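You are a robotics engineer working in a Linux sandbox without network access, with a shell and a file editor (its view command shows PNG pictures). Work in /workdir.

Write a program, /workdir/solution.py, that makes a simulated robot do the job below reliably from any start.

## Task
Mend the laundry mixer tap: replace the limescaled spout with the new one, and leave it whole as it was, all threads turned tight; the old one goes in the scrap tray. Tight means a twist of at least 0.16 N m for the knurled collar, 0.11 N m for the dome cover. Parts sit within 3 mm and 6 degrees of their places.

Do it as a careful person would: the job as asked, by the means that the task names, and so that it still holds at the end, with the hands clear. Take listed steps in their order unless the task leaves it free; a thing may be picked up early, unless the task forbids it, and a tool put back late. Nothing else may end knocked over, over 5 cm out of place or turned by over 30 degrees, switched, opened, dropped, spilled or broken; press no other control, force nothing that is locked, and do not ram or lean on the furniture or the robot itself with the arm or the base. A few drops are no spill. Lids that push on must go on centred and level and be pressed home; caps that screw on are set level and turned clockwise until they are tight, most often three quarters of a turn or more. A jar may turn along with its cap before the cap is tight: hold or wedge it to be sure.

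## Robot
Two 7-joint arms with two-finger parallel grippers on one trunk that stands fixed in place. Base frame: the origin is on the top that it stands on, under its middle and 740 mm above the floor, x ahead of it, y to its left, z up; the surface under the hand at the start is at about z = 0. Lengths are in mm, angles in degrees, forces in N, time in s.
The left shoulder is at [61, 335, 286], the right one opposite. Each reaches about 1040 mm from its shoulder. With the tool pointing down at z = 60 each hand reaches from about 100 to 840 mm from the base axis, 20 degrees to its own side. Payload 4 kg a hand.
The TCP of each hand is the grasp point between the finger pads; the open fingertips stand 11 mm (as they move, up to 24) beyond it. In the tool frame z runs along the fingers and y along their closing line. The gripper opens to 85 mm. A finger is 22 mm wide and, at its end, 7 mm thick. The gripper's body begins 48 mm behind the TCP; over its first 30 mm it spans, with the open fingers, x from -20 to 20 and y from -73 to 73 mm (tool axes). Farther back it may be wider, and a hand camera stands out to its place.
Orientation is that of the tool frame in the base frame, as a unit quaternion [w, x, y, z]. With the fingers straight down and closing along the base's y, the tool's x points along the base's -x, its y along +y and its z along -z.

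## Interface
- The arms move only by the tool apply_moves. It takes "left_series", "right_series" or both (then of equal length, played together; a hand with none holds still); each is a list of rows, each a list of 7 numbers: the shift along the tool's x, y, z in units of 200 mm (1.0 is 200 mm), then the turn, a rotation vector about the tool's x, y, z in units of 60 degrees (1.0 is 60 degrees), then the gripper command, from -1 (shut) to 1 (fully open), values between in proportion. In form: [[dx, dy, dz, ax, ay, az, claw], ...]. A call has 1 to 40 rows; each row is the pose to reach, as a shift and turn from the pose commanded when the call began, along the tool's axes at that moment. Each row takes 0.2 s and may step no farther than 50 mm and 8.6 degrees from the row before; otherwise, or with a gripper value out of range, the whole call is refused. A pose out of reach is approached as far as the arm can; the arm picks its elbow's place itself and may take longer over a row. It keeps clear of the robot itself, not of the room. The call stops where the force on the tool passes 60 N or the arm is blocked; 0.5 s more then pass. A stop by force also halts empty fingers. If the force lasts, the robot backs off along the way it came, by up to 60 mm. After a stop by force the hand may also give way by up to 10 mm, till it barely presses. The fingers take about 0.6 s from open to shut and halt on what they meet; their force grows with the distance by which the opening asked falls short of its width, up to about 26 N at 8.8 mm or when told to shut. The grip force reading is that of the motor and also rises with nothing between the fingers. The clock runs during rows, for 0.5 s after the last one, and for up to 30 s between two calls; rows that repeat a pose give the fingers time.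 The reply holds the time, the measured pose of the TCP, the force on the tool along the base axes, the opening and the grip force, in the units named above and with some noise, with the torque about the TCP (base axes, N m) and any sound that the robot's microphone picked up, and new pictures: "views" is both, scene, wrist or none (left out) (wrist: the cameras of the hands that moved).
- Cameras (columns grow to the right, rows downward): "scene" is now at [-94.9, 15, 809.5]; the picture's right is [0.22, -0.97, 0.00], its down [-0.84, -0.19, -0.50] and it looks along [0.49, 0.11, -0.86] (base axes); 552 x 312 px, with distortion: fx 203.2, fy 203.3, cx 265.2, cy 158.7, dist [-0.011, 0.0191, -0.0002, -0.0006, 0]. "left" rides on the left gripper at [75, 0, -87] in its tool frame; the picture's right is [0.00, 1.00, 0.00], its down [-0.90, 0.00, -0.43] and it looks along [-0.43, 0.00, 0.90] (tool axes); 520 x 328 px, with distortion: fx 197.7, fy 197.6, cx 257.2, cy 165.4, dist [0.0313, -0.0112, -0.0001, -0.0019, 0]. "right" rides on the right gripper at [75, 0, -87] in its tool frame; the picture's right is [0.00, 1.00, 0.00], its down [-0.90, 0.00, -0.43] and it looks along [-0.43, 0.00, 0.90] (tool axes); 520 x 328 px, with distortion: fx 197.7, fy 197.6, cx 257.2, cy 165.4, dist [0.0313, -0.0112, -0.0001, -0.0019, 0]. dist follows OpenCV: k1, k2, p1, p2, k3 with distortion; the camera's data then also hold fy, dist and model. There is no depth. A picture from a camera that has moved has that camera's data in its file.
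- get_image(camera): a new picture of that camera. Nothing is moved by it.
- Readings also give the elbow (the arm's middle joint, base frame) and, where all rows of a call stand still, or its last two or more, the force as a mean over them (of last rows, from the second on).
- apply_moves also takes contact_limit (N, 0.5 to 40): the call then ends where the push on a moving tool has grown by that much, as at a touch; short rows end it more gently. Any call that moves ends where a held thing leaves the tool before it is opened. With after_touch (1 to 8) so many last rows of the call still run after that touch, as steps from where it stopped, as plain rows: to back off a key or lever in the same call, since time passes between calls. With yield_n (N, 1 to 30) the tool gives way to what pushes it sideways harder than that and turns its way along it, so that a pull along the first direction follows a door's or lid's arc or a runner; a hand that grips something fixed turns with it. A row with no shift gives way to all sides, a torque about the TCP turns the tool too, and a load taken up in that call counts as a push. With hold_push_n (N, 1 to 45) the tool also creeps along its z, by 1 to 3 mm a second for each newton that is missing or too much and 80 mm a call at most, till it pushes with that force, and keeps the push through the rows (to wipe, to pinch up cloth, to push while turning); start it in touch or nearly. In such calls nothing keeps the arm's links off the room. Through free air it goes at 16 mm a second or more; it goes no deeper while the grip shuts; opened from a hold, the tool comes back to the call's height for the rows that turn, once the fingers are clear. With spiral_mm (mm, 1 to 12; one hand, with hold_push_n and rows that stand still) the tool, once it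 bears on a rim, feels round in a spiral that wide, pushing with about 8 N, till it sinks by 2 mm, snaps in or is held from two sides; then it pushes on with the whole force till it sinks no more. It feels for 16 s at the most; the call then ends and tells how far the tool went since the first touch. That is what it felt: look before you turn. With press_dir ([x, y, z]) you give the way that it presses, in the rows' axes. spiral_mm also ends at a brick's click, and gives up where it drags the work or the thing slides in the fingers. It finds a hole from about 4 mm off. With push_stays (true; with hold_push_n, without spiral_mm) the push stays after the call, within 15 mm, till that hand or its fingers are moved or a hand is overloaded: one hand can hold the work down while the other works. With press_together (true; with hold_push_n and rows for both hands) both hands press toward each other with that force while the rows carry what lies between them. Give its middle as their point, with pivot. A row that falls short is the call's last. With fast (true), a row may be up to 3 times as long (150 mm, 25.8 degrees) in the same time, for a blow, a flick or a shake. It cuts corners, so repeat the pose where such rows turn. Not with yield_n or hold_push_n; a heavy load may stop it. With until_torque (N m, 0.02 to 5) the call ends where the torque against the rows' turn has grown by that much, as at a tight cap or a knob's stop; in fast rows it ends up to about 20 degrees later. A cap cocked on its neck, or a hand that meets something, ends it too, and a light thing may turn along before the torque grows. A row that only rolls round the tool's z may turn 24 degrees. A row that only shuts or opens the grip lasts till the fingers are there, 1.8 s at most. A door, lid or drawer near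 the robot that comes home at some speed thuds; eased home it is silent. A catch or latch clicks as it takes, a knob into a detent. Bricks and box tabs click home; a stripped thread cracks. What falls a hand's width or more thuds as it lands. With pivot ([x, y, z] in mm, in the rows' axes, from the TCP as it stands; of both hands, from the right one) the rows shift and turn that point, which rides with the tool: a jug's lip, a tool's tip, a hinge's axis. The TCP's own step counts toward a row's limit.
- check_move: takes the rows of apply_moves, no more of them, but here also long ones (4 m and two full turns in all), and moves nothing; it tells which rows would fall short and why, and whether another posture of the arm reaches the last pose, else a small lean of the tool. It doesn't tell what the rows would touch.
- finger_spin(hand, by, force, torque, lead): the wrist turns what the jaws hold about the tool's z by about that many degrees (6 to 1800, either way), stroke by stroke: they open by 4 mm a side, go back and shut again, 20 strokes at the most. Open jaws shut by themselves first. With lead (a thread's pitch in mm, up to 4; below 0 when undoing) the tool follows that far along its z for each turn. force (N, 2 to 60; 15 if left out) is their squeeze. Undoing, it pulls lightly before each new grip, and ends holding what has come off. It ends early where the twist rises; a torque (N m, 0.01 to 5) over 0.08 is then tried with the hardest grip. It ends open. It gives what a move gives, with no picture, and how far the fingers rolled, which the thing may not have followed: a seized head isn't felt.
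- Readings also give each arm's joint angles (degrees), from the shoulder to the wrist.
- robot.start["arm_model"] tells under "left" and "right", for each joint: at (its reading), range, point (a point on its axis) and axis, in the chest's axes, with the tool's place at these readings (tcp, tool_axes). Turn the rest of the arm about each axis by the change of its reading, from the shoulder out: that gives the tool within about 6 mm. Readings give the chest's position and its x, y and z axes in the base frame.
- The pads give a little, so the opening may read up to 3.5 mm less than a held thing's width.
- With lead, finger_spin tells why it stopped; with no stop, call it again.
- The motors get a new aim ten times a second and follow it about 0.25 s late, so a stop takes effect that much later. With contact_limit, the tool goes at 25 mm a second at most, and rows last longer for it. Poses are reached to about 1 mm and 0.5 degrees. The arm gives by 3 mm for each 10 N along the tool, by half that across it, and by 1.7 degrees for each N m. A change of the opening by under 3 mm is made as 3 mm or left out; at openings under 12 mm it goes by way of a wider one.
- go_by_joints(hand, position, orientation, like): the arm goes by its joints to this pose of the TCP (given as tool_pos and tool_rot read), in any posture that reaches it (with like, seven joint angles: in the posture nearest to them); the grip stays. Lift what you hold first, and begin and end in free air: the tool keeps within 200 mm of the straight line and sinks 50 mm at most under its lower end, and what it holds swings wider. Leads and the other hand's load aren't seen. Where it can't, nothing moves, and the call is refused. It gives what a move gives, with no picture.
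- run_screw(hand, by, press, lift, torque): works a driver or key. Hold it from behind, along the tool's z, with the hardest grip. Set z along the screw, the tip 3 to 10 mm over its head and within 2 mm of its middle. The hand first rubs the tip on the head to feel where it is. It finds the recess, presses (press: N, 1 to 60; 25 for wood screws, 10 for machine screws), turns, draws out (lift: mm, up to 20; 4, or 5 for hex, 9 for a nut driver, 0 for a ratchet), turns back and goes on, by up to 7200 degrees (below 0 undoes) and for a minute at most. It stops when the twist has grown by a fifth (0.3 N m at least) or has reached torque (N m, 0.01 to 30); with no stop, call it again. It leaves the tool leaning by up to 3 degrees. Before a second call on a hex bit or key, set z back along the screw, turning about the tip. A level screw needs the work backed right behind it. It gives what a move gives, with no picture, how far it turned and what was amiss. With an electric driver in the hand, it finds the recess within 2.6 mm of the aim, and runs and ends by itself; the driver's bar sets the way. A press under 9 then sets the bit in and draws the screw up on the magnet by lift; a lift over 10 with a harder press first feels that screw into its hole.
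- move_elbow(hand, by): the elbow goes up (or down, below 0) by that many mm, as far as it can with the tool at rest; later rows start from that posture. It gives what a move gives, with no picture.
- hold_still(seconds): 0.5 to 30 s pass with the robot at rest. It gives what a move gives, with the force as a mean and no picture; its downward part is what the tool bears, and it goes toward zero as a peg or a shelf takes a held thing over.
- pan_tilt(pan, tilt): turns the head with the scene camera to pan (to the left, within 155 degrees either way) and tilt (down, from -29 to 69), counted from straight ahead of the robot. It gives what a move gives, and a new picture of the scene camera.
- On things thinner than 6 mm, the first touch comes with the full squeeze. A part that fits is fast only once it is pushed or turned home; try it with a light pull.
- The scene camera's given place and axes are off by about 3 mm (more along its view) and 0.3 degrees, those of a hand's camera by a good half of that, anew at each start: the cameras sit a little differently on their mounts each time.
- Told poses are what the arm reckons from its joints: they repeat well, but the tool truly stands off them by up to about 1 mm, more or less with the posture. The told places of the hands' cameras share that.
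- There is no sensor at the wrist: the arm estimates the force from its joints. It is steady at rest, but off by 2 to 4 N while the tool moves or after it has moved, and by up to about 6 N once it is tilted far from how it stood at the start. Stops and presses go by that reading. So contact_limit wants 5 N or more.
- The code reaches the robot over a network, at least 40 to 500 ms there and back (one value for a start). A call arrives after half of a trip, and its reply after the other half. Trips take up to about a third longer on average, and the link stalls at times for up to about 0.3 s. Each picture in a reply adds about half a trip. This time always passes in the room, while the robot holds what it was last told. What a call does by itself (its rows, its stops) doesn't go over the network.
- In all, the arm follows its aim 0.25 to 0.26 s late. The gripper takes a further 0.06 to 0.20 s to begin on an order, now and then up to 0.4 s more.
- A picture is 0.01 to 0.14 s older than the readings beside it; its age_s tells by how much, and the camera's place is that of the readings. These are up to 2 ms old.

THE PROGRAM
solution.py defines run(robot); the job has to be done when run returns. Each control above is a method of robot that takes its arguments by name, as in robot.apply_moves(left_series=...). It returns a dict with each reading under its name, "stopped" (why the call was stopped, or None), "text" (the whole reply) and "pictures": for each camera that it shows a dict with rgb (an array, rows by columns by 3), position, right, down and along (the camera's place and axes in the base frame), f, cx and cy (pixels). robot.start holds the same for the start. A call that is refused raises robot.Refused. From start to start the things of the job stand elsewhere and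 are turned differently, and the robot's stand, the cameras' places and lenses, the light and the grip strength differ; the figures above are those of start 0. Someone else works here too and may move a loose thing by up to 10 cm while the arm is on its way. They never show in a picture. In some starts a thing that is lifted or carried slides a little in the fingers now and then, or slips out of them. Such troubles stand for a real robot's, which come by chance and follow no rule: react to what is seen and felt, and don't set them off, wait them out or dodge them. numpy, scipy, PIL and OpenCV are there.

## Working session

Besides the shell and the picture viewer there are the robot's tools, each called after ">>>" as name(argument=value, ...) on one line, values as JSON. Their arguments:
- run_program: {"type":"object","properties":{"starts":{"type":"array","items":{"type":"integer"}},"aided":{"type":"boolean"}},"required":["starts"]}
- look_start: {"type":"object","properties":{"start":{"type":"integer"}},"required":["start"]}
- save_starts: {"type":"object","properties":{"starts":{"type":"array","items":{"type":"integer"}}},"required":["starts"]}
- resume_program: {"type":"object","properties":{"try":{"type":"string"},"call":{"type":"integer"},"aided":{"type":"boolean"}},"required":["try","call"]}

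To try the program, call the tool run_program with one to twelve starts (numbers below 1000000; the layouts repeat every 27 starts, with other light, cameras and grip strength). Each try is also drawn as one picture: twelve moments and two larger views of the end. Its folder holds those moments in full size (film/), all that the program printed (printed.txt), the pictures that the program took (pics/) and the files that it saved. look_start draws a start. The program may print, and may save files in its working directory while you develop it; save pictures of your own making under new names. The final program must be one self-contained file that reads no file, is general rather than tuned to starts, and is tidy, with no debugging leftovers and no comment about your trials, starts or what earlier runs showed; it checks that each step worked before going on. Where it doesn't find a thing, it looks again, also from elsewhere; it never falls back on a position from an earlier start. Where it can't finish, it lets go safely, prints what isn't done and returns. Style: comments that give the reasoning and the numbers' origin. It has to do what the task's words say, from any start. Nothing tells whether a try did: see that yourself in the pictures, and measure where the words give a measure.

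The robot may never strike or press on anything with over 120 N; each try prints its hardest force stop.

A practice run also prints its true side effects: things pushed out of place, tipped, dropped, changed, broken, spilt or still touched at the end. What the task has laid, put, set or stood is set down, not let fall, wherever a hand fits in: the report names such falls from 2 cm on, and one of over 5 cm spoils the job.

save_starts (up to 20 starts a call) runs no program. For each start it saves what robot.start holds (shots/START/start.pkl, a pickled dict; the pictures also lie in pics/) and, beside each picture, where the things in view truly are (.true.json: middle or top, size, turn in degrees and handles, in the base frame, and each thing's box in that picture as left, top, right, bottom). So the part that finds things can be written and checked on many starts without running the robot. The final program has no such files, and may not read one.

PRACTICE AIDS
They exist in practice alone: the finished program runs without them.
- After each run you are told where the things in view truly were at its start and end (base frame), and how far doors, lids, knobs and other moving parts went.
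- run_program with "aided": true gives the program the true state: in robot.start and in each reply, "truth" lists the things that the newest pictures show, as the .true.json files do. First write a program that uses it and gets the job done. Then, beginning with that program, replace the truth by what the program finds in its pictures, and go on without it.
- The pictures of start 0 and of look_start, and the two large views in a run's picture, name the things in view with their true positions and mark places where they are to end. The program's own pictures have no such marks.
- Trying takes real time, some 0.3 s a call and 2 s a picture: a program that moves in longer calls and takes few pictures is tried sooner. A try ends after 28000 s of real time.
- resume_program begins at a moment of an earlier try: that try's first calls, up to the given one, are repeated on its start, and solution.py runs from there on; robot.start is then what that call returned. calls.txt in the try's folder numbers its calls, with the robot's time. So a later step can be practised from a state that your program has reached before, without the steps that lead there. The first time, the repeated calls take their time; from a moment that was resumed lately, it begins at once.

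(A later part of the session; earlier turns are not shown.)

>>> run_program(starts=[0,2,3,4,5,6,7,9], aided=true)

```text
start 0: the program ran to its end; ended at 2547 s after 1014 calls; force stops 0; side effects: none; picture: runs/030_start0/film.png
truly, at the start (base frame, mm): new spout middle [301.0, -201.0, 59.0], turned -109.0 degrees; glide ring middle [419.0, 0.0, 134.0], turned -90.0 degrees; knurled collar middle [420.0, 0.0, 145.0], turned -90.0 degrees; dome cover middle [420.0, 0.0, 160.0], turned -90.0 degrees; tap handle middle [382.0, 0.0, 190.0], turned -90.0 degrees; limescaled spout middle [341.0, 0.0, 117.0], turned -90.0 degrees; mixer scrap top [467.0, 304.0, 4.0], turned -59.0 degrees; spout stand middle [311.0, -204.0, 24.0], turned -109.0 degrees; leaflet middle [610.0, -319.0, 133.0], turned -88.0 degrees
truly, at the end (base frame, mm): new spout middle [722.0, 104.0, 25.0], turned 61.0 degrees; glide ring middle [381.0, 448.0, 4.0], turned -15.0 degrees; knurled collar middle [301.0, 183.0, 6.0], turned -140.0 degrees; dome cover middle [639.0, 219.0, 9.0], turned 16.0 degrees; tap handle middle [571.0, 113.0, 20.0], turned -150.0 degrees; limescaled spout middle [719.0, 449.0, 27.0], turned -90.0 degrees; mixer scrap top [468.0, 303.0, 4.0], turned -59.0 degrees
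collar: it slipped out of the fingers
old spout: it slipped out of the fingers
new spout: it slipped out of the fingers
new spout: it found no way there; nothing moved
new spout: it found no way there; nothing moved
new spout: something is in the way on the table
new spout: the left arm did not arrive: stopped in row 24 (left hand): the arm was blocked (hand on something outside); the commanded pose is now the measured one
new spout: the left arm did not arrive: stopped in row 22 (left hand): the arm was blocked; the commanded pose is now the measured one
new spout: the left arm did not arrive: stopped in row 24 (left hand): the arm was blocked (hand on something outside); the commanded pose is now the measured one
new spout: the left arm did not arrive: stopped in row 9 (left hand): the arm was blocked (hand on something outside); the commanded pose is now the measured one
Not done: fit the new spout; put back the glide ring; put back the collar; put back the dome cover; set the spout straight; put back the handle

start 2: the program crashed; ended at 958 s after 431 calls; force stops 0; side effects: none; picture: runs/030_start2/film.png
truly, at the start (base frame, mm): new spout middle [276.0, -236.0, 59.0], turned -116.0 degrees; glide ring middle [419.0, -50.0, 134.0], turned -90.0 degrees; knurled collar middle [420.0, -50.0, 145.0], turned -90.0 degrees; dome cover middle [420.0, -50.0, 160.0], turned -90.0 degrees; tap handle middle [382.0, -50.0, 190.0], turned -90.0 degrees; limescaled spout middle [341.0, -50.0, 117.0], turned -90.0 degrees; mixer scrap top [337.0, 257.0, 4.0], turned -106.0 degrees; scrap tray middle [337.0, 257.0, 14.0], turned -106.0 degrees
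truly, at the end (base frame, mm): new spout middle [276.0, -236.0, 59.0], turned -116.0 degrees; glide ring middle [492.0, -44.0, 4.0], turned -87.0 degrees; knurled collar middle [559.0, 219.0, 6.0], turned 16.0 degrees; dome cover middle [269.0, 99.0, 9.0], turned -75.0 degrees; tap handle middle [547.0, 98.0, 20.0], turned -120.0 degrees; limescaled spout middle [342.0, -52.0, 117.0], turned -88.0 degrees; mixer scrap top [337.0, 257.0, 4.0], turned -106.0 degrees; leaflet middle [585.0, -392.0, 133.0], turned -107.0 degrees
dome cover: it slipped out of the fingers
glide ring: it slipped out of the fingers
glide ring: the fingers did not find it
glide ring: the fingers did not find it
glide ring: the fingers did not find it
glide ring: the fingers did not find it
Traceback (most recent call last):
  File "solution.py", line 1606, in run
    try: _run(robot)
         ~~~~^^^^^^^
  File "solution.py", line 1498, in run
    while steps and job.insist(*steps[0][1:]):
                    ~~~~~~~~~~^^^^^^^^^^^^^^^
  File "solution.py", line 891, in insist
    self.recover(thing)
    ~~~~~~~~~~~~^^^^^^^
  File "solution.py", line 1488, in recover
    self.pinch(thing, pose, overturned)
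    ~~~~~~~~~~^^^^^^^^^^^^^^^^^^^^^^^^^
  File "solution.py", line 1427, in pinch
    LOG('PINCH', arm.side, round(merit - 12 * len(blocks)), tool, np.round(heading_and_lean(tool.R)[1]))
                           ~~~~~^^^^^^^^^^^^^^^^^^^^^^^^^^
OverflowError: cannot convert float infinity to integer

start 3: the program ran to its end; ended at 689 s after 331 calls; force stops 0; side effects: mixer old spout is still touched; picture: runs/030_start3/film.png
truly, at the start (base frame, mm): new spout middle [371.0, -235.0, 59.0], turned -97.0 degrees; glide ring middle [419.0, -50.0, 134.0], turned -90.0 degrees; knurled collar middle [420.0, -50.0, 145.0], turned -90.0 degrees; dome cover middle [420.0, -50.0, 160.0], turned -90.0 degrees; tap handle middle [382.0, -50.0, 190.0], turned -90.0 degrees; limescaled spout middle [341.0, -50.0, 117.0], turned -90.0 degrees; mixer scrap top [272.0, 163.0, 4.0], turned -72.0 degrees; scrap tray middle [272.0, 163.0, 14.0], turned -72.0 degrees; spout stand middle [381.0, -237.0, 24.0], turned -97.0 degrees
truly, at the end (base frame, mm): new spout middle [369.0, -240.0, 59.0], turned -95.0 degrees; glide ring middle [581.0, -32.0, 4.0], turned -44.0 degrees; knurled collar middle [591.0, 210.0, 6.0], turned 131.0 degrees; dome cover middle [470.0, 240.0, 9.0], turned 16.0 degrees; tap handle middle [537.0, 109.0, 20.0], turned -120.0 degrees; limescaled spout middle [401.0, -5.0, 437.0], turned -2.0 degrees; mixer scrap top [272.0, 163.0, 4.0], turned -72.0 degrees
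collar: it slipped out of the fingers
glide ring: it slipped out of the fingers
old spout: it slipped out of the fingers
old spout: it found no way there; nothing moved
old spout: it found no way there; nothing moved
old spout: it found no way there; nothing moved
old spout: it found no way there; nothing moved
old spout: it found no way there; nothing moved
old spout: it found no way there; nothing moved
old spout: it found no way there; nothing moved
Not done: put the old spout in the tray; fit the new spout; put back the glide ring; put back the collar; put back the dome cover; set the spout straight; put back the handle

start 4: the program ran to its end; ended at 1606 s after 812 calls; force stops 0; side effects: mixer old spout was dropped, not set down; picture: runs/030_start4/film.png
truly, at the start (base frame, mm): new spout middle [411.0, -256.0, 59.0], turned -121.0 degrees; glide ring middle [419.0, -50.0, 134.0], turned -90.0 degrees; knurled collar middle [420.0, -50.0, 145.0], turned -90.0 degrees; dome cover middle [420.0, -50.0, 160.0], turned -90.0 degrees; tap handle middle [382.0, -50.0, 190.0], turned -90.0 degrees; limescaled spout middle [341.0, -50.0, 117.0], turned -90.0 degrees; mixer scrap top [274.0, 266.0, 4.0], turned -101.0 degrees; spout stand middle [420.0, -262.0, 24.0], turned -121.0 degrees; scrap tray middle [274.0, 266.0, 14.0], turned -101.0 degrees
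truly, at the end (base frame, mm): new spout middle [342.0, -51.0, 117.0], turned -89.0 degrees; glide ring middle [420.0, -51.0, 135.0], turned 151.0 degrees; knurled collar middle [420.0, -50.0, 145.0], turned -34.0 degrees; dome cover middle [420.0, -50.0, 160.0], turned -10.0 degrees; tap handle middle [382.0, -50.0, 190.0], turned -90.0 degrees; limescaled spout middle [272.0, 265.0, 31.0], turned -99.0 degrees; mixer scrap top [274.0, 266.0, 4.0], turned -101.0 degrees
dome cover: it slipped out of the fingers
old spout: it slipped out of the fingers
new spout: it slipped out of the fingers
glide ring: it slipped out of the fingers
collar: it slipped out of the fingers
handle: it slipped out of the fingers
The tap is mended.

start 5: the program ran to its end; ended at 1562 s after 797 calls; force stops 0; side effects: none; picture: runs/030_start5/film.png
truly, at the start (base frame, mm): new spout middle [290.0, -263.0, 59.0], turned -79.0 degrees; glide ring middle [269.0, -100.0, 134.0], turned -90.0 degrees; knurled collar middle [270.0, -100.0, 145.0], turned -90.0 degrees; dome cover middle [270.0, -100.0, 160.0], turned -90.0 degrees; tap handle middle [232.0, -100.0, 190.0], turned -90.0 degrees; limescaled spout middle [191.0, -100.0, 117.0], turned -90.0 degrees; mixer scrap top [268.0, 165.0, 4.0], turned -97.0 degrees; scrap tray middle [268.0, 165.0, 14.0], turned -97.0 degrees
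truly, at the end (base frame, mm): new spout middle [192.0, -100.0, 118.0], turned -90.0 degrees; glide ring middle [271.0, -100.0, 134.0], turned -32.0 degrees; knurled collar middle [270.0, -100.0, 145.0], turned 40.0 degrees; dome cover middle [270.0, -100.0, 160.0], turned -13.0 degrees; tap handle middle [232.0, -100.0, 190.0], turned -90.0 degrees; limescaled spout middle [265.0, 167.0, 31.0], turned -96.0 degrees; mixer scrap top [268.0, 165.0, 4.0], turned -97.0 degrees; leaflet middle [567.0, -395.0, 133.0], turned -91.0 degrees; spout stand middle [301.0, -261.0, 24.0], turned -79.0 degrees
old spout: it slipped out of the fingers
new spout: the fingers did not find it
new spout: it slipped out of the fingers
glide ring: it slipped out of the fingers
collar: it slipped out of the fingers
dome cover: it slipped out of the fingers
handle: it slipped out of the fingers
handle: it found no way there; nothing moved
handle: it found no way there; nothing moved
handle: it found no way there; nothing moved
handle: it found no way there; nothing moved
handle: it found no way there; nothing moved
The tap is mended.

start 6: the program ran to its end; ended at 2767 s after 1108 calls; force stops 0; side effects: mixer handle was dropped, not set down; mixer collar was dropped, not set down; mixer old spout was dropped, not set down; picture: runs/030_start6/film.png
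truly, at the start (base frame, mm): new spout middle [304.0, -239.0, 59.0], turned -98.0 degrees; glide ring middle [419.0, -50.0, 134.0], turned -90.0 degrees; knurled collar middle [420.0, -50.0, 145.0], turned -90.0 degrees; dome cover middle [420.0, -50.0, 160.0], turned -90.0 degrees; tap handle middle [382.0, -50.0, 190.0], turned -90.0 degrees; limescaled spout middle [341.0, -50.0, 117.0], turned -90.0 degrees; mixer scrap top [475.0, 285.0, 4.0], turned -68.0 degrees; spout stand middle [315.0, -240.0, 24.0], turned -98.0 degrees; leaflet middle [678.0, -353.0, 133.0], turned -96.0 degrees
truly, at the end (base frame, mm): new spout middle [342.0, -59.0, 118.0], turned -83.0 degrees; glide ring middle [420.0, -50.0, 134.0], turned -22.0 degrees; knurled collar middle [420.0, -50.0, 145.0], turned 98.0 degrees; dome cover middle [420.0, -50.0, 160.0], turned -96.0 degrees; tap handle middle [58.0, 134.0, 14.0], turned -168.0 degrees; limescaled spout middle [185.0, 193.0, 32.0], turned -154.0 degrees; mixer scrap top [259.0, 204.0, 4.0], turned -31.0 degrees; spout stand middle [305.0, -256.0, 24.0], turned -106.0 degrees
dome cover: it slipped out of the fingers
dome cover: it found no way there; nothing moved
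dome cover: it found no way there; nothing moved
dome cover: it found no way there; nothing moved
dome cover: it found no way there; nothing moved
dome cover: it found no way there; nothing moved
glide ring: it slipped out of the fingers
old spout: it slipped out of the fingers
new spout: it slipped out of the fingers
new spout: the fingers did not find it
new spout: the fingers did not find it
new spout: it found no way there; nothing moved
new spout: it found no way there; nothing moved
collar: it slipped out of the fingers
handle: it slipped out of the fingers
handle: the fingers did not find it
handle: the fingers did not find it
handle: the fingers did not find it
handle: the fingers did not find it
handle: something is in the way on the table
handle: something is in the way on the table
handle: the fingers did not find it
Not done: put back the handle

start 7: the program ran to its end; ended at 1591 s after 665 calls; force stops 0; side effects: none; picture: runs/030_start7/film.png
truly, at the start (base frame, mm): new spout middle [346.0, -219.0, 59.0], turned -119.0 degrees; glide ring middle [319.0, 0.0, 134.0], turned -90.0 degrees; knurled collar middle [320.0, 0.0, 145.0], turned -90.0 degrees; dome cover middle [320.0, 0.0, 160.0], turned -90.0 degrees; tap handle middle [282.0, 0.0, 190.0], turned -90.0 degrees; limescaled spout middle [241.0, 0.0, 117.0], turned -90.0 degrees; mixer scrap top [355.0, 260.0, 4.0], turned -79.0 degrees; spout stand middle [355.0, -224.0, 24.0], turned -119.0 degrees; leaflet middle [590.0, -247.0, 133.0], turned -89.0 degrees; scrap tray middle [355.0, 260.0, 14.0], turned -79.0 degrees
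truly, at the end (base frame, mm): new spout middle [346.0, -219.0, 59.0], turned -119.0 degrees; glide ring middle [601.0, 92.0, 4.0], turned -71.0 degrees; knurled collar middle [581.0, 250.0, 6.0], turned 135.0 degrees; dome cover middle [375.0, -402.0, 9.0], turned 165.0 degrees; tap handle middle [501.0, 117.0, 20.0], turned -30.0 degrees; limescaled spout middle [454.0, 318.0, 27.0], turned -150.0 degrees; mixer scrap top [321.0, 188.0, 36.0], turned -171.0 degrees
handle: it slipped out of the fingers
dome cover: it slipped out of the fingers
dome cover: the fingers did not find it
glide ring: it slipped out of the fingers
old spout: the fingers did not find it
old spout: the fingers did not find it
old spout: the fingers did not find it
old spout: the fingers did not find it
old spout: the fingers did not find it
old spout: the fingers did not find it
old spout: it slipped out of the fingers
old spout: it met something above the tray's floor
Not done: put the old spout in the tray; fit the new spout; put back the glide ring; put back the collar; put back the dome cover; set the spout straight; put back the handle

start 9: the program ran to its end; ended at 1724 s after 855 calls; force stops 0; side effects: mixer handle is still touched; picture: runs/030_start9/film.png
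truly, at the start (base frame, mm): new spout middle [456.0, -264.0, 59.0], turned -88.0 degrees; glide ring middle [419.0, -50.0, 134.0], turned -90.0 degrees; knurled collar middle [420.0, -50.0, 145.0], turned -90.0 degrees; dome cover middle [420.0, -50.0, 160.0], turned -90.0 degrees; tap handle middle [382.0, -50.0, 190.0], turned -90.0 degrees; limescaled spout middle [341.0, -50.0, 117.0], turned -90.0 degrees; mixer scrap top [287.0, 184.0, 4.0], turned -93.0 degrees; scrap tray middle [287.0, 184.0, 14.0], turned -93.0 degrees
truly, at the end (base frame, mm): new spout middle [342.0, -51.0, 118.0], turned -90.0 degrees; knurled collar middle [420.0, -50.0, 145.0], turned 27.0 degrees; dome cover middle [420.0, -50.0, 160.0], turned -68.0 degrees; tap handle middle [398.0, -1.0, 458.0], turned 180.0 degrees; limescaled spout middle [290.0, 181.0, 31.0], turned -93.0 degrees; mixer scrap top [287.0, 184.0, 4.0], turned -93.0 degrees
glide ring: it slipped out of the fingers
old spout: it slipped out of the fingers
new spout: it slipped out of the fingers
new spout: it found no way there; nothing moved
collar: it slipped out of the fingers
dome cover: it slipped out of the fingers
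handle: it no longer lies where it was
handle: it slipped out of the fingers
handle: it found no way there; nothing moved
handle: it found no way there; nothing moved
handle: it found no way there; nothing moved
handle: it found no way there; nothing moved
handle: it found no way there; nothing moved
handle: it found no way there; nothing moved
Not done: put back the handle
```

```bash
cd /workdir; cat > tools/rv <<'EOF'
#!/bin/bash
# recovery events of a run
grep -v '^#' /workdir/runs/$1/log.txt | grep "^DROP\|^TROUBLE\|^SIGHT\|^FOUND\|ERR\|^PINCH\|^LAID\|^CRASH\|^END\|^TRAYZ\|None" | sed -E 's/\.[0-9]( |\))/\1/g; s/^TROUBLE/>>>/' | cut -c1-${2:-150}
EOF
chmod +x tools/rv; for s in 0 2 3; do echo "=== $s"; tools/rv 030_start$s; done
```

```text
=== 0
LAID handle 0 (590 79 0 h120)
LAID dome cover -0 (640 219 0 h-90)
DROP forced [300. 179.  79.]
>>> collar Lost('it slipped out of the fingers')
SIGHT collar 170 0.89 (301 181 0 h45) t0 | 0.89 (301 181 0 h135) t0 | 0.61 (300 180 0 h45) t12 | 0.61 (302 181 3 h-179) t9
SIGHT collar 24 0.82 (301 181 0 h135) t0 | 0.82 (301 181 0 h45) t0 | 0.82 (301 181 0 h-135) t0 | 0.35 (309 187 0 h-45) t0
FOUND collar (301 181 0 h135) tilt 0 (0 0 0 h0)
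TRUE knurled collar [301.0, 183.0, 6.0] tilt 0 ERR [ 0 -1  0. ] 0
LAID glide ring 0 (380 449 0 h-60)
DROP forced [355.  -0. 191.]
>>> old spout Lost('it slipped out of the fingers')
SIGHT old spout 170 0.70 (421 -1 104 h180) t3 | 0.47 (427 -7 117 h178) t9 | 0.41 (436 -8 109 h174) t22 | 0.34 (436 -6 129 h178) t18
SIGHT old spout 24 0.70 (421 -1 104 h179) t3 | 0.48 (420 4 91 h173) t19 | 0.43 (433 -8 122 h178) t17 | 0.41 (431 -8 121 h179) t14
FOUND old spout (421 -1 104 h179) tilt 3 None
TRUE limescaled spout [341.0, 0.0, 142.0] tilt 3 ERR [ 0 -0 -2.2] 0
PINCH left -61 (351 -0 154 h-0) [-0. 12.  0.]
LAID old spout -9 (674 368 0 h120)
SIGHT old spout 170 0.70 (679 364 4 h120) t12 | 0.68 (679 364 4 h120) t12 | 0.67 (679 364 4 h120) t12 | 0.63 (673 374 54 h120) t172
SIGHT old spout 24 0.85 (678 364 4 h120) t12 | 0.84 (678 364 4 h120) t12 | 0.55 (674 372 54 h120) t172 | 0.40 (658 350 23 h133) t90
FOUND old spout (678 364 4 h120) tilt 12 (0 0 4 h0)
TRUE limescaled spout [635.0, 437.0, 27.0] tilt 12 ERR [ 1  0 -0.2] 0
TRAYZ 0.6
DROP forced [356.   0. 234.]
>>> new spout Lost('it slipped out of the fingers')
SIGHT new spout 170 0.34 (213 -43 23 h-98) t90 | 0.30 (428 169 23 h8) t90 | 0.29 (213 -17 23 h-100) t90 | 0.29 (468 165 48 h17) t85
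SIGHT new spout 24 0.32 (228 -50 4 h-72) t12 | 0.29 (211 -43 23 h-94) t90 | 0.29 (231 -38 38 h-67) t148 | 0.26 (221 -33 4 h-71) t12
SIGHT new spout 170 0.42 (448 170 23 h14) t90 | 0.33 (422 166 23 h10) t90 | 0.31 (623 71 23 h104) t90 | 0.28 (413 150 23 h13) t90
SIGHT new spout 24 0.30 (431 157 23 h106) t90 | 0.27 (461 160 100 h103) t90 | 0.25 (440 164 23 h111) t90 | 0.23 (468 162 79 h109) t95
SIGHT new spout 170 0.70 (271 -194 68 h106) t176 | 0.65 (267 -194 54 h104) t172 | 0.65 (271 -194 71 h107) t178 | 0.64 (271 -194 71 h106) t177
SIGHT new spout 24 0.69 (271 -193 69 h107) t178 | 0.68 (271 -193 69 h106) t176 | 0.64 (272 -194 65 h105) t174 | 0.53 (278 -215 27 h105) t26
FOUND new spout (271 -193 69 h107) tilt 178 None
TRUE new spout [249.0, -118.0, 34.0] tilt 179 ERR [ 1.  -0 -2.3] -1
PINCH left -22 (253 -130 42 h-73) [0. 0. 0.]
LAID new spout -9 (680 352 0 h120)
SIGHT new spout 170 0.77 (686 353 54 h120) t172 | 0.77 (686 353 54 h120) t172 | 0.76 (686 353 54 h120) t172 | 0.76 (686 353 54 h120) t172
SIGHT new spout 24 0.82 (685 353 54 h120) t172 | 0.82 (685 353 54 h120) t172 | 0.81 (685 353 54 h120) t172 | 0.58 (691 344 4 h119) t12
FOUND new spout (685 353 54 h120) tilt 172 (0 0 54 h0)
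TRUE new spout [643.0, 424.0, 25.0] tilt 172 ERR [1 1 2. ] 0
PINCH left 0 (626 456 28 h-59) [0. 0. 0.]
>>> new spout Refused('it found no way there; nothing moved')
LAID new spout 0 (793 60 0 h150)
SIGHT new spout 170 0.29 (441 186 77 h112) t100 | 0.29 (662 153 23 h-7) t90 | 0.28 (437 147 23 h104) t90 | 0.27 (643 126 23 h-46) t90
SIGHT new spout 170 0.31 (479 -89 54 h78) t172 | 0.29 (541 -295 49 h-108) t97 | 0.28 (477 -101 4 h76) t12 | 0.28 (622 -315 45 h-60) t96
SIGHT new spout 24 0.27 (476 -98 4 h77) t12 | 0.26 (478 -86 54 h77) t172 | 0.22 (476 -66 23 h104) t90 | 0.21 (484 -98 60 h105) t89
SIGHT new spout 170 0.40 (512 358 17 h-163) t76 | 0.35 (431 160 23 h106) t90 | 0.34 (512 356 33 h-165) t82 | 0.34 (666 153 23 h-10) t90
SIGHT new spout 24 0.37 (520 336 54 h-149) t172 | 0.30 (527 336 75 h-124) t93 | 0.29 (495 361 78 h-161) t90 | 0.29 (501 358 23 h-164) t90
FOUND new spout (520 336 54 h-149) tilt 172 (0 0 54 h0)
TRUE new spout [723.0, 102.0, 25.0] tilt 172 ERR [-273  192    2. ] 0
PINCH left -57 (418 276 28 h30) [0. 0. 0.]
>>> new spout Refused('it found no way there; nothing moved')
LAID new spout 22 (793 61 0 h150)
>>> new spout Trouble('something is in the way on the table')
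LAID new spout -4 (778 450 0 h180)
SIGHT new spout 170 0.31 (629 296 23 h-127) t90 | 0.28 (633 339 23 h-165) t90 | 0.27 (664 312 23 h-130) t90 | 0.25 (508 450 23 h-69) t90
SIGHT new spout 24 0.23 (623 299 23 h89) t90 | 0.22 (656 312 23 h-129) t90 | 0.22 (652 277 23 h100) t90 | 0.21 (629 300 23 h144) t90
SIGHT new spout 170 0.33 (399 392 20 h-0) t0 | 0.30 (664 154 23 h-9) t90 | 0.27 (433 158 23 h106) t90 | 0.26 (400 387 79 h7) t171
SIGHT new spout 24 0.21 (399 367 23 h-0) t90 | 0.21 (402 379 54 h20) t172 | 0.19 (418 371 23 h58) t90 | 0.17 (394 410 23 h32) t90
SIGHT new spout 170 0.28 (669 719 86 h-171) t32 | 0.25 (573 500 38 h-128) t37 | 0.19 (509 498 71 h-154) t93 | 0.17 (563 509 23 h-161) t90
SIGHT new spout 170 0.35 (432 161 23 h13) t90 | 0.31 (434 146 23 h102) t90 | 0.30 (434 147 23 h102) t90 | 0.29 (657 154 23 h-4) t90
SIGHT new spout 24 0.29 (408 147 23 h94) t90 | 0.29 (402 133 23 h141) t90 | 0.25 (437 160 23 h109) t90 | 0.22 (419 151 53 h94) t92
SIGHT new spout 170 0.33 (303 292 23 h-77) t90 | 0.33 (344 301 23 h-42) t90 | 0.30 (329 329 39 h-68) t32 | 0.30 (373 319 77 h-53) t95
SIGHT new spout 24 0.23 (309 306 23 h-30) t90 | 0.21 (313 286 23 h-79) t90 | 0.20 (284 320 23 h-75) t90 | 0.20 (314 283 46 h-79) t88
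SIGHT new spout 170 0.31 (357 126 23 h15) t90 | 0.28 (503 98 77 h-163) t85 | 0.28 (500 111 77 h-175) t171 | 0.27 (477 230 23 h53) t90
SIGHT new spout 24 0.31 (344 157 79 h-95) t168 | 0.31 (347 155 84 h24) t165 | 0.28 (347 157 85 h-90) t158 | 0.27 (360 151 106 h103) t166
SIGHT new spout 170 0.36 (500 501 105 h-59) t171 | 0.30 (483 514 59 h-50) t34 | 0.30 (507 504 104 h-59) t173 | 0.27 (482 507 35 h-48) t32
SIGHT new spout 24 0.16 (528 481 4 h-58) t12 | 0.15 (524 478 54 h-59) t172 | 0.14 (513 473 23 h-78) t90 | 0.14 (495 487 23 h-75) t90
SIGHT new spout 170 0.32 (494 169 75 h19) t92 | 0.31 (441 173 23 h11) t90 | 0.28 (241 -102 23 h-4) t90 | 0.28 (425 115 79 h22) t96
SIGHT new spout 24 0.29 (473 162 107 h106) t96 | 0.23 (493 169 99 h116) t91 | 0.22 (476 160 72 h109) t87 | 0.21 (492 150 25 h-81) t17
>>> new spout Trouble('the left arm did not arrive: stopped in row 24 (left hand): the arm was blocked (hand on something outside); the commanded pose
SIGHT new spout 170 0.39 (549 280 23 h-168) t90 | 0.33 (596 299 23 h-171) t90 | 0.30 (663 313 23 h-130) t90 | 0.23 (522 458 23 h-78) t90
SIGHT new spout 24 0.24 (567 296 23 h120) t90 | 0.24 (570 266 23 h-125) t90 | 0.24 (556 265 23 h-171) t90 | 0.23 (537 253 23 h-174) t90
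SIGHT new spout 170 0.32 (666 154 23 h-9) t90 | 0.31 (460 388 23 h-123) t90 | 0.29 (648 121 23 h-44) t90 | 0.28 (402 388 82 h17) t175
SIGHT new spout 24 0.27 (660 156 23 h-8) t90 | 0.27 (666 180 23 h-22) t90 | 0.25 (644 130 23 h-50) t90 | 0.22 (649 150 4 h-30) t12
SIGHT new spout 170 0.28 (641 728 134 h180) t159 | 0.25 (642 729 110 h-167) t166 | 0.24 (640 719 77 h-174) t11 | 0.24 (642 730 108 h-167) t175
SIGHT new spout 170 0.29 (433 146 23 h101) t90 | 0.28 (656 154 23 h-4) t90 | 0.28 (415 151 23 h13) t90 | 0.26 (417 172 52 h100) t89
SIGHT new spout 170 0.39 (348 311 49 h-47) t108 | 0.30 (344 305 23 h-44) t90 | 0.30 (306 290 23 h-77) t90 | 0.28 (331 328 39 h-66) t31
SIGHT new spout 24 0.22 (327 327 23 h-41) t90 | 0.20 (327 327 23 h-41) t90 | 0.18 (355 301 107 h40) t168 | 0.18 (335 331 23 h-46) t90
SIGHT new spout 170 0.29 (356 126 23 h15) t90 | 0.25 (348 96 70 h-21) t82 | 0.25 (478 227 23 h54) t90 | 0.25 (511 94 57 h-159) t86
SIGHT new spout 170 0.34 (500 503 104 h-60) t172 | 0.30 (497 502 104 h-50) t172 | 0.29 (510 500 105 h-80) t89 | 0.29 (477 537 79 h-51) t32
SIGHT new spout 24 0.16 (527 481 4 h-57) t12 | 0.14 (510 478 23 h-78) t90 | 0.14 (522 476 54 h-57) t172 | 0.14 (527 502 23 h-36) t90
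SIGHT new spout 170 0.44 (462 171 48 h9) t88 | 0.36 (452 180 23 h10) t90 | 0.27 (415 151 23 h13) t90 | 0.27 (430 168 23 h10) t90
SIGHT new spout 24 0.34 (431 158 23 h106) t90 | 0.27 (456 173 23 h116) t90 | 0.27 (477 154 23 h-179) t90 | 0.25 (467 158 100 h105) t86
>>> new spout Trouble('the left arm did not arrive: stopped in row 22 (left hand): the arm was blocked; the commanded pose is now the measured one')
SIGHT new spout 170 0.32 (640 297 23 h-131) t90 | 0.26 (634 339 23 h-165) t90 | 0.25 (663 312 23 h-130) t90 | 0.24 (500 445 23 h-66) t90
SIGHT new spout 24 0.25 (647 325 23 h104) t90 | 0.25 (620 317 23 h93) t90 | 0.24 (631 278 23 h139) t90 | 0.23 (633 302 23 h-125) t90
SIGHT new spout 170 0.31 (666 154 23 h-9) t90 | 0.30 (433 158 23 h106) t90 | 0.28 (400 388 79 h6) t170 | 0.28 (650 119 23 h-44) t90
SIGHT new spout 24 0.28 (660 156 23 h-8) t90 | 0.27 (648 158 23 h-60) t90 | 0.25 (644 130 23 h-50) t90 | 0.23 (664 180 23 h-22) t90
SIGHT new spout 170 0.28 (669 722 82 h-172) t29 | 0.25 (644 727 127 h179) t163 | 0.24 (691 608 161 h18) t21 | 0.23 (572 501 39 h-131) t35
SIGHT new spout 170 0.35 (431 160 23 h14) t90 | 0.30 (432 148 23 h102) t90 | 0.30 (669 155 23 h-10) t90 | 0.28 (656 154 23 h-4) t90
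SIGHT new spout 24 0.30 (416 147 23 h97) t90 | 0.28 (432 158 23 h106) t90 | 0.28 (403 131 23 h141) t90 | 0.27 (402 131 23 h140) t90
SIGHT new spout 170 0.36 (303 288 23 h-76) t90 | 0.32 (345 306 23 h-44) t90 | 0.31 (312 303 45 h-86) t100 | 0.28 (329 330 39 h-69) t34
SIGHT new spout 24 0.22 (312 287 23 h-77) t90 | 0.21 (286 317 23 h-74) t90 | 0.20 (315 295 23 h-86) t86 | 0.17 (311 268 23 h16) t90
SIGHT new spout 170 0.31 (357 127 23 h15) t90 | 0.27 (507 94 61 h-158) t86 | 0.27 (477 227 23 h53) t90 | 0.26 (510 98 66 h-157) t85
SIGHT new spout 24 0.32 (343 158 77 h-94) t168 | 0.32 (347 156 83 h23) t165 | 0.30 (335 138 38 h21) t29 | 0.28 (346 158 83 h-90) t156
SIGHT new spout 170 0.43 (500 501 105 h-59) t173 | 0.36 (499 501 105 h-52) t169 | 0.30 (486 512 59 h-51) t30 | 0.29 (476 535 83 h-50) t32
SIGHT new spout 24 0.18 (531 476 4 h-58) t12 | 0.16 (524 498 23 h-35) t90 | 0.15 (511 498 23 h-83) t90 | 0.14 (522 478 54 h-58) t172
SIGHT new spout 170 0.39 (449 179 23 h11) t90 | 0.37 (471 174 53 h11) t88 | 0.36 (479 179 52 h24) t92 | 0.33 (416 164 23 h9) t90
SIGHT new spout 24 0.28 (432 157 23 h106) t90 | 0.27 (441 163 23 h111) t90 | 0.25 (444 156 106 h96) t98 | 0.25 (462 161 99 h103) t90
>>> new spout Trouble('the left arm did not arrive: stopped in row 24 (left hand): the arm was blocked (hand on something outside); the commanded pose
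SIGHT new spout 170 0.27 (509 313 74 h-154) t88 | 0.27 (596 300 23 h-170) t90 | 0.26 (663 313 23 h-130) t90 | 0.24 (619 284 23 h-131) t90
SIGHT new spout 170 0.33 (399 395 20 h-7) t0 | 0.32 (652 119 23 h-45) t90 | 0.30 (665 154 23 h-9) t90 | 0.29 (433 158 23 h106) t90
SIGHT new spout 24 0.26 (401 370 23 h-3) t90 | 0.23 (391 374 49 h-5) t89 | 0.20 (394 373 54 h20) t172 | 0.18 (401 403 88 h16) t163
SIGHT new spout 170 0.30 (622 720 59 h-9) t27 | 0.26 (642 728 126 h179) t160 | 0.22 (666 732 78 h-164) t26 | 0.22 (555 501 78 h-161) t82
SIGHT new spout 170 0.29 (434 146 23 h102) t90 | 0.28 (657 154 23 h-4) t90 | 0.26 (432 146 23 h101) t90 | 0.25 (418 170 56 h101) t94
SIGHT new spout 170 0.36 (347 309 44 h-47) t112 | 0.32 (305 294 23 h-78) t90 | 0.28 (344 304 23 h-43) t90 | 0.27 (311 310 46 h-79) t85
SIGHT new spout 24 0.20 (361 302 105 h41) t167 | 0.20 (327 327 23 h-41) t90 | 0.20 (351 284 52 h11) t101 | 0.19 (339 312 23 h-42) t90
SIGHT new spout 170 0.33 (479 229 23 h53) t90 | 0.31 (358 127 23 h15) t90 | 0.28 (509 94 60 h-159) t92 | 0.27 (518 111 22 h177) t20
SIGHT new spout 24 0.17 (469 233 23 h49) t90 | 0.15 (452 222 54 h49) t93 | 0.15 (476 249 23 h45) t90 | 0.13 (460 206 23 h57) t90
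SIGHT new spout 170 0.38 (500 503 106 h-61) t172 | 0.38 (498 503 106 h-52) t173 | 0.30 (476 537 81 h-51) t32 | 0.28 (480 748 96 h-178) t29
SIGHT new spout 24 0.16 (529 480 4 h-59) t12 | 0.15 (518 473 23 h-80) t90 | 0.14 (511 494 23 h-82) t90 | 0.13 (522 477 54 h-57) t172
SIGHT new spout 170 0.37 (441 173 23 h10) t90 | 0.33 (411 160 23 h9) t90 | 0.32 (474 167 49 h16) t101 | 0.26 (407 180 23 h52) t90
SIGHT new spout 24 0.29 (432 157 23 h106) t90 | 0.26 (461 160 99 h105) t87 | 0.25 (420 152 49 h94) t90 | 0.24 (466 161 79 h109) t95
>>> new spout Trouble('the left arm did not arrive: stopped in row 9 (left hand): the arm was blocked (hand on something outside); the commanded pose 
END t 2546 cpu 563
=== 2
LAID handle 0 (579 79 0 h150)
DROP forced [324.  39. 233.]
>>> dome cover Lost('it slipped out of the fingers')
SIGHT dome cover 170 0.73 (368 -2 50 h90) t10 | 0.70 (365 -1 52 h-0) t13 | 0.65 (373 4 53 h-134) t24 | 0.60 (369 -1 54 h90) t136
SIGHT dome cover 24 0.72 (366 -2 50 h45) t12 | 0.72 (368 -4 52 h90) t14 | 0.65 (362 -1 55 h-1) t23 | 0.61 (376 3 38 h-135) t15
FOUND dome cover (366 -2 50 h45) tilt 12 None
TRUE dome cover [369.0, -1.0, 59.0] tilt 0 ERR [-0 -0  0.6] 12
PINCH right -18 (367 0 69 h105) [  0. -12.   0.]
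LAID dome cover -3 (265 101 0 h30)
SIGHT dome cover 170 0.81 (268 97 0 h-134) t0 | 0.80 (268 98 0 h-179) t0 | 0.60 (270 99 13 h0) t180 | 0.42 (269 90 0 h89) t27
SIGHT dome cover 24 0.71 (268 98 0 h-134) t0 | 0.50 (270 98 13 h90) t180 | 0.40 (269 103 3 h-89) t19 | 0.35 (270 92 2 h89) t17
FOUND dome cover (268 98 0 h-134) tilt 0 (0 0 0 h0)
TRUE dome cover [269.0, 99.0, 9.0] tilt 0 ERR [-0 -0  0. ] 0
LAID collar 0 (560 219 0 h-90)
DROP forced [581. -40. 232.]
>>> glide ring Lost('it slipped out of the fingers')
SIGHT glide ring 170 0.49 (499 -43 0 h45) t0 | 0.48 (499 -43 0 h0) t0 | 0.46 (500 -43 8 h179) t27 | 0.29 (468 -145 0 h45) t0
SIGHT glide ring 24 0.45 (491 -43 0 h-45) t0 | 0.40 (503 -40 20 h-5) t50 | 0.39 (500 -43 0 h0) t44 | 0.38 (498 -43 0 h-45) t0
FOUND glide ring (491 -43 0 h-45) tilt 0 (0 0 0 h0)
TRUE glide ring [492.0, -44.0, 4.0] tilt 0 ERR [-0  0  0. ] 0
PINCH left -33 (493 -43 13 h0) [ -0. -12.   0.]
>>> glide ring Trouble('the fingers did not find it')
SIGHT glide ring 170 0.35 (492 -43 0 h-45) t0 | 0.34 (378 -32 68 h-46) t29 | 0.31 (358 -135 0 h135) t0 | 0.30 (442 -32 0 h-45) t0
SIGHT glide ring 24 0.36 (491 -43 0 h-45) t0 | 0.35 (491 -43 0 h-45) t0 | 0.27 (491 -43 5 h1) t19 | 0.25 (516 -60 69 h-178) t30
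FOUND glide ring (491 -43 0 h-45) tilt 0 (0 0 0 h0)
TRUE glide ring [492.0, -44.0, 4.0] tilt 0 ERR [-0  0  0. ] 0
PINCH left -33 (493 -43 13 h0) [  0. -12.  -0.]
>>> glide ring Trouble('the fingers did not find it')
SIGHT glide ring 170 0.38 (378 -32 68 h-48) t29 | 0.33 (357 -134 0 h135) t0 | 0.30 (373 -34 59 h134) t12 | 0.26 (439 -34 23 h-44) t6
SIGHT glide ring 24 0.27 (401 -11 0 h-45) t0 | 0.26 (357 -59 0 h-45) t0 | 0.26 (406 -19 47 h-44) t9 | 0.26 (404 -13 35 h-90) t23
SIGHT glide ring 170 0.54 (410 124 32 h95) t39 | 0.30 (369 -137 0 h-0) t0 | 0.29 (415 126 52 h90) t5 | 0.29 (327 -64 0 h180) t0
SIGHT glide ring 24 0.21 (408 128 0 h0) t0 | 0.18 (386 140 0 h135) t0 | 0.18 (434 121 0 h45) t0 | 0.12 (401 103 0 h135) t0
SIGHT glide ring 170 0.41 (327 -247 0 h-45) t0 | 0.34 (328 -247 1 h-136) t17 | 0.31 (353 -129 0 h135) t0 | 0.30 (329 -273 37 h134) t10
SIGHT glide ring 24 0.37 (348 -250 0 h135) t0 | 0.29 (312 -233 0 h135) t0 | 0.27 (350 -254 51 h-45) t9 | 0.21 (311 -232 26 h-45) t9
FOUND glide ring (348 -250 0 h135) tilt 0 (0 0 0 h0)
TRUE glide ring None
PINCH right -79 (349 -248 13 h60) [  0. -12.   0.]
>>> glide ring Trouble('the fingers did not find it')
SIGHT glide ring 170 0.37 (208 -200 53 h35) t47 | 0.36 (362 -293 0 h-45) t0 | 0.33 (350 -251 0 h-45) t0 | 0.29 (321 -282 0 h90) t0
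SIGHT glide ring 24 0.26 (213 -198 0 h135) t0 | 0.26 (219 -203 18 h88) t32 | 0.20 (224 -197 22 h136) t20 | 0.18 (208 -175 0 h-90) t0
SIGHT glide ring 170 0.43 (523 132 4 h52) t41 | 0.33 (468 -51 63 h-0) t12 | 0.32 (442 -139 0 h-45) t0 | 0.32 (467 -51 68 h179) t23
SIGHT glide ring 24 0.26 (514 114 15 h-137) t37 | 0.23 (505 113 0 h135) t0 | 0.22 (536 127 0 h-45) t0 | 0.21 (510 112 57 h37) t48
SIGHT glide ring 170 0.39 (674 -298 34 h2) t32 | 0.35 (676 -296 51 h0) t31 | 0.34 (649 -409 0 h135) t0 | 0.34 (642 -410 13 h-0) t33
SIGHT glide ring 24 0.35 (696 -302 0 h135) t0 | 0.35 (675 -313 0 h-135) t0 | 0.31 (679 -301 8 h-133) t33 | 0.31 (701 -279 0 h135) t0
FOUND glide ring (696 -302 0 h135) tilt 0 (0 0 0 h0)
TRUE glide ring [492.0, -44.0, 4.0] tilt 0 ERR [ 204 -258.     0. ] 0
PINCH right -58 (696 -302 13 h0) [0. 0. 0.]
>>> glide ring Trouble('the fingers did not find it')
SIGHT glide ring 170 0.40 (866 -210 0 h-135) t0 | 0.37 (866 -378 0 h135) t0 | 0.32 (861 -264 30 h-86) t31 | 0.32 (866 -271 0 h45) t0
SIGHT glide ring 24 0.37 (870 -181 0 h45) t0 | 0.36 (880 -221 59 h89) t27 | 0.36 (895 -184 0 h180) t0 | 0.32 (874 -182 29 h-45) t10
FOUND glide ring (870 -181 0 h45) tilt 0 (0 0 0 h0)
TRUE glide ring [492.0, -44.0, 4.0] tilt 0 ERR [ 378 -137    0. ] 0
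CRASH Traceback (most recent call last):
=== 3
LAID handle 0 (570 89 0 h150)
LAID dome cover -0 (470 240 0 h-90)
DROP forced [420. -50. 217.]
>>> collar Lost('it slipped out of the fingers')
LAID collar -1 (590 209 0 h-90)
SIGHT collar 170 0.94 (590 210 0 h-45) t0 | 0.94 (590 210 0 h45) t0 | 0.93 (590 210 0 h45) t0 | 0.93 (590 210 0 h45) t0
SIGHT collar 24 0.77 (590 210 0 h0) t0 | 0.63 (595 214 0 h-90) t0 | 0.48 (590 210 8 h-179) t1 | 0.46 (592 211 1 h179) t9
FOUND collar (590 210 0 h0) tilt 0 (0 0 0 h0)
TRUE knurled collar [591.0, 210.0, 6.0] tilt 0 ERR [-0  0 -0. ] 0
DROP forced [420. -50. 228.]
>>> glide ring Lost('it slipped out of the fingers')
LAID glide ring -0 (580 -30 0 h-120)
SIGHT glide ring 170 0.98 (581 -31 0 h0) t0 | 0.98 (581 -31 0 h134) t0 | 0.98 (581 -31 0 h-90) t0 | 0.98 (581 -31 0 h90) t0
SIGHT glide ring 24 0.98 (581 -32 0 h-44) t0 | 0.98 (581 -32 0 h-179) t0 | 0.56 (588 -31 0 h45) t0 | 0.52 (573 -33 0 h-45) t0
FOUND glide ring (581 -32 0 h-44) tilt 0 (0 0 0 h0)
TRUE glide ring [581.0, -32.0, 4.0] tilt 0 ERR [ 0  0.  -0. ] 0
DROP forced [355. -50. 246.]
>>> old spout Lost('it slipped out of the fingers')
SIGHT old spout 170 0.74 (387 -175 66 h160) t164 | 0.74 (387 -174 66 h160) t165 | 0.73 (387 -174 67 h161) t165 | 0.70 (402 -191 17 h167) t24
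SIGHT old spout 24 0.66 (388 -174 68 h161) t165 | 0.66 (388 -174 68 h161) t165 | 0.64 (388 -174 67 h161) t165 | 0.59 (404 -188 18 h168) t24
FOUND old spout (388 -174 68 h161) tilt 165 None
TRUE limescaled spout [309.0, -159.0, 32.0] tilt 163 ERR [0 0 1.9] 2
PINCH right -74 (321 -162 44 h-18) [0. 0. 0.]
LAID old spout -4 (487 -359 0 h180)
SIGHT old spout 170 0.79 (489 -383 54 h176) t172 | 0.79 (489 -383 54 h176) t172 | 0.66 (500 -385 4 h175) t12 | 0.65 (500 -385 4 h175) t12
SIGHT old spout 24 0.91 (488 -383 54 h176) t172 | 0.91 (488 -383 54 h176) t172 | 0.90 (488 -383 54 h176) t172 | 0.90 (489 -383 54 h176) t172
FOUND old spout (488 -383 54 h176) tilt 172 (0 0 54 h0)
TRUE limescaled spout [407.0, -379.0, 25.0] tilt 172 ERR [-0  0  2. ] 0
PINCH right -1 (370 -376 28 h-3) [0. 0. 0.]
>>> old spout Refused('it found no way there; nothing moved')
>>> old spout Refused('it found no way there; nothing moved')
>>> old spout Refused('it found no way there; nothing moved')
>>> old spout Refused('it found no way there; nothing moved')
>>> old spout Refused('it found no way there; nothing moved')
>>> old spout Refused('it found no way there; nothing moved')
>>> old spout Refused('it found no way there; nothing moved')
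END t 688 cpu 44
```

```bash
cd /workdir && ls && wc -l src/*.py
```

```text
exp1.py
mk
pics
runs
shots
solution.py
src
src_v1
src_v2
src_v3
start0
tools
view
  159 src/a_head.py
  231 src/b_things.py
  212 src/b_view.py
  199 src/c_arm.py
  700 src/d_job.py
   19 src/x_check.py
   31 src/x_dev.py
   29 src/x_drop.py
   43 src/x_drops.py
  142 src/x_stubjob.py
   21 src/x_torque.py
   60 src/x_truth.py
   35 src/z_rec.py
 1881 total
```

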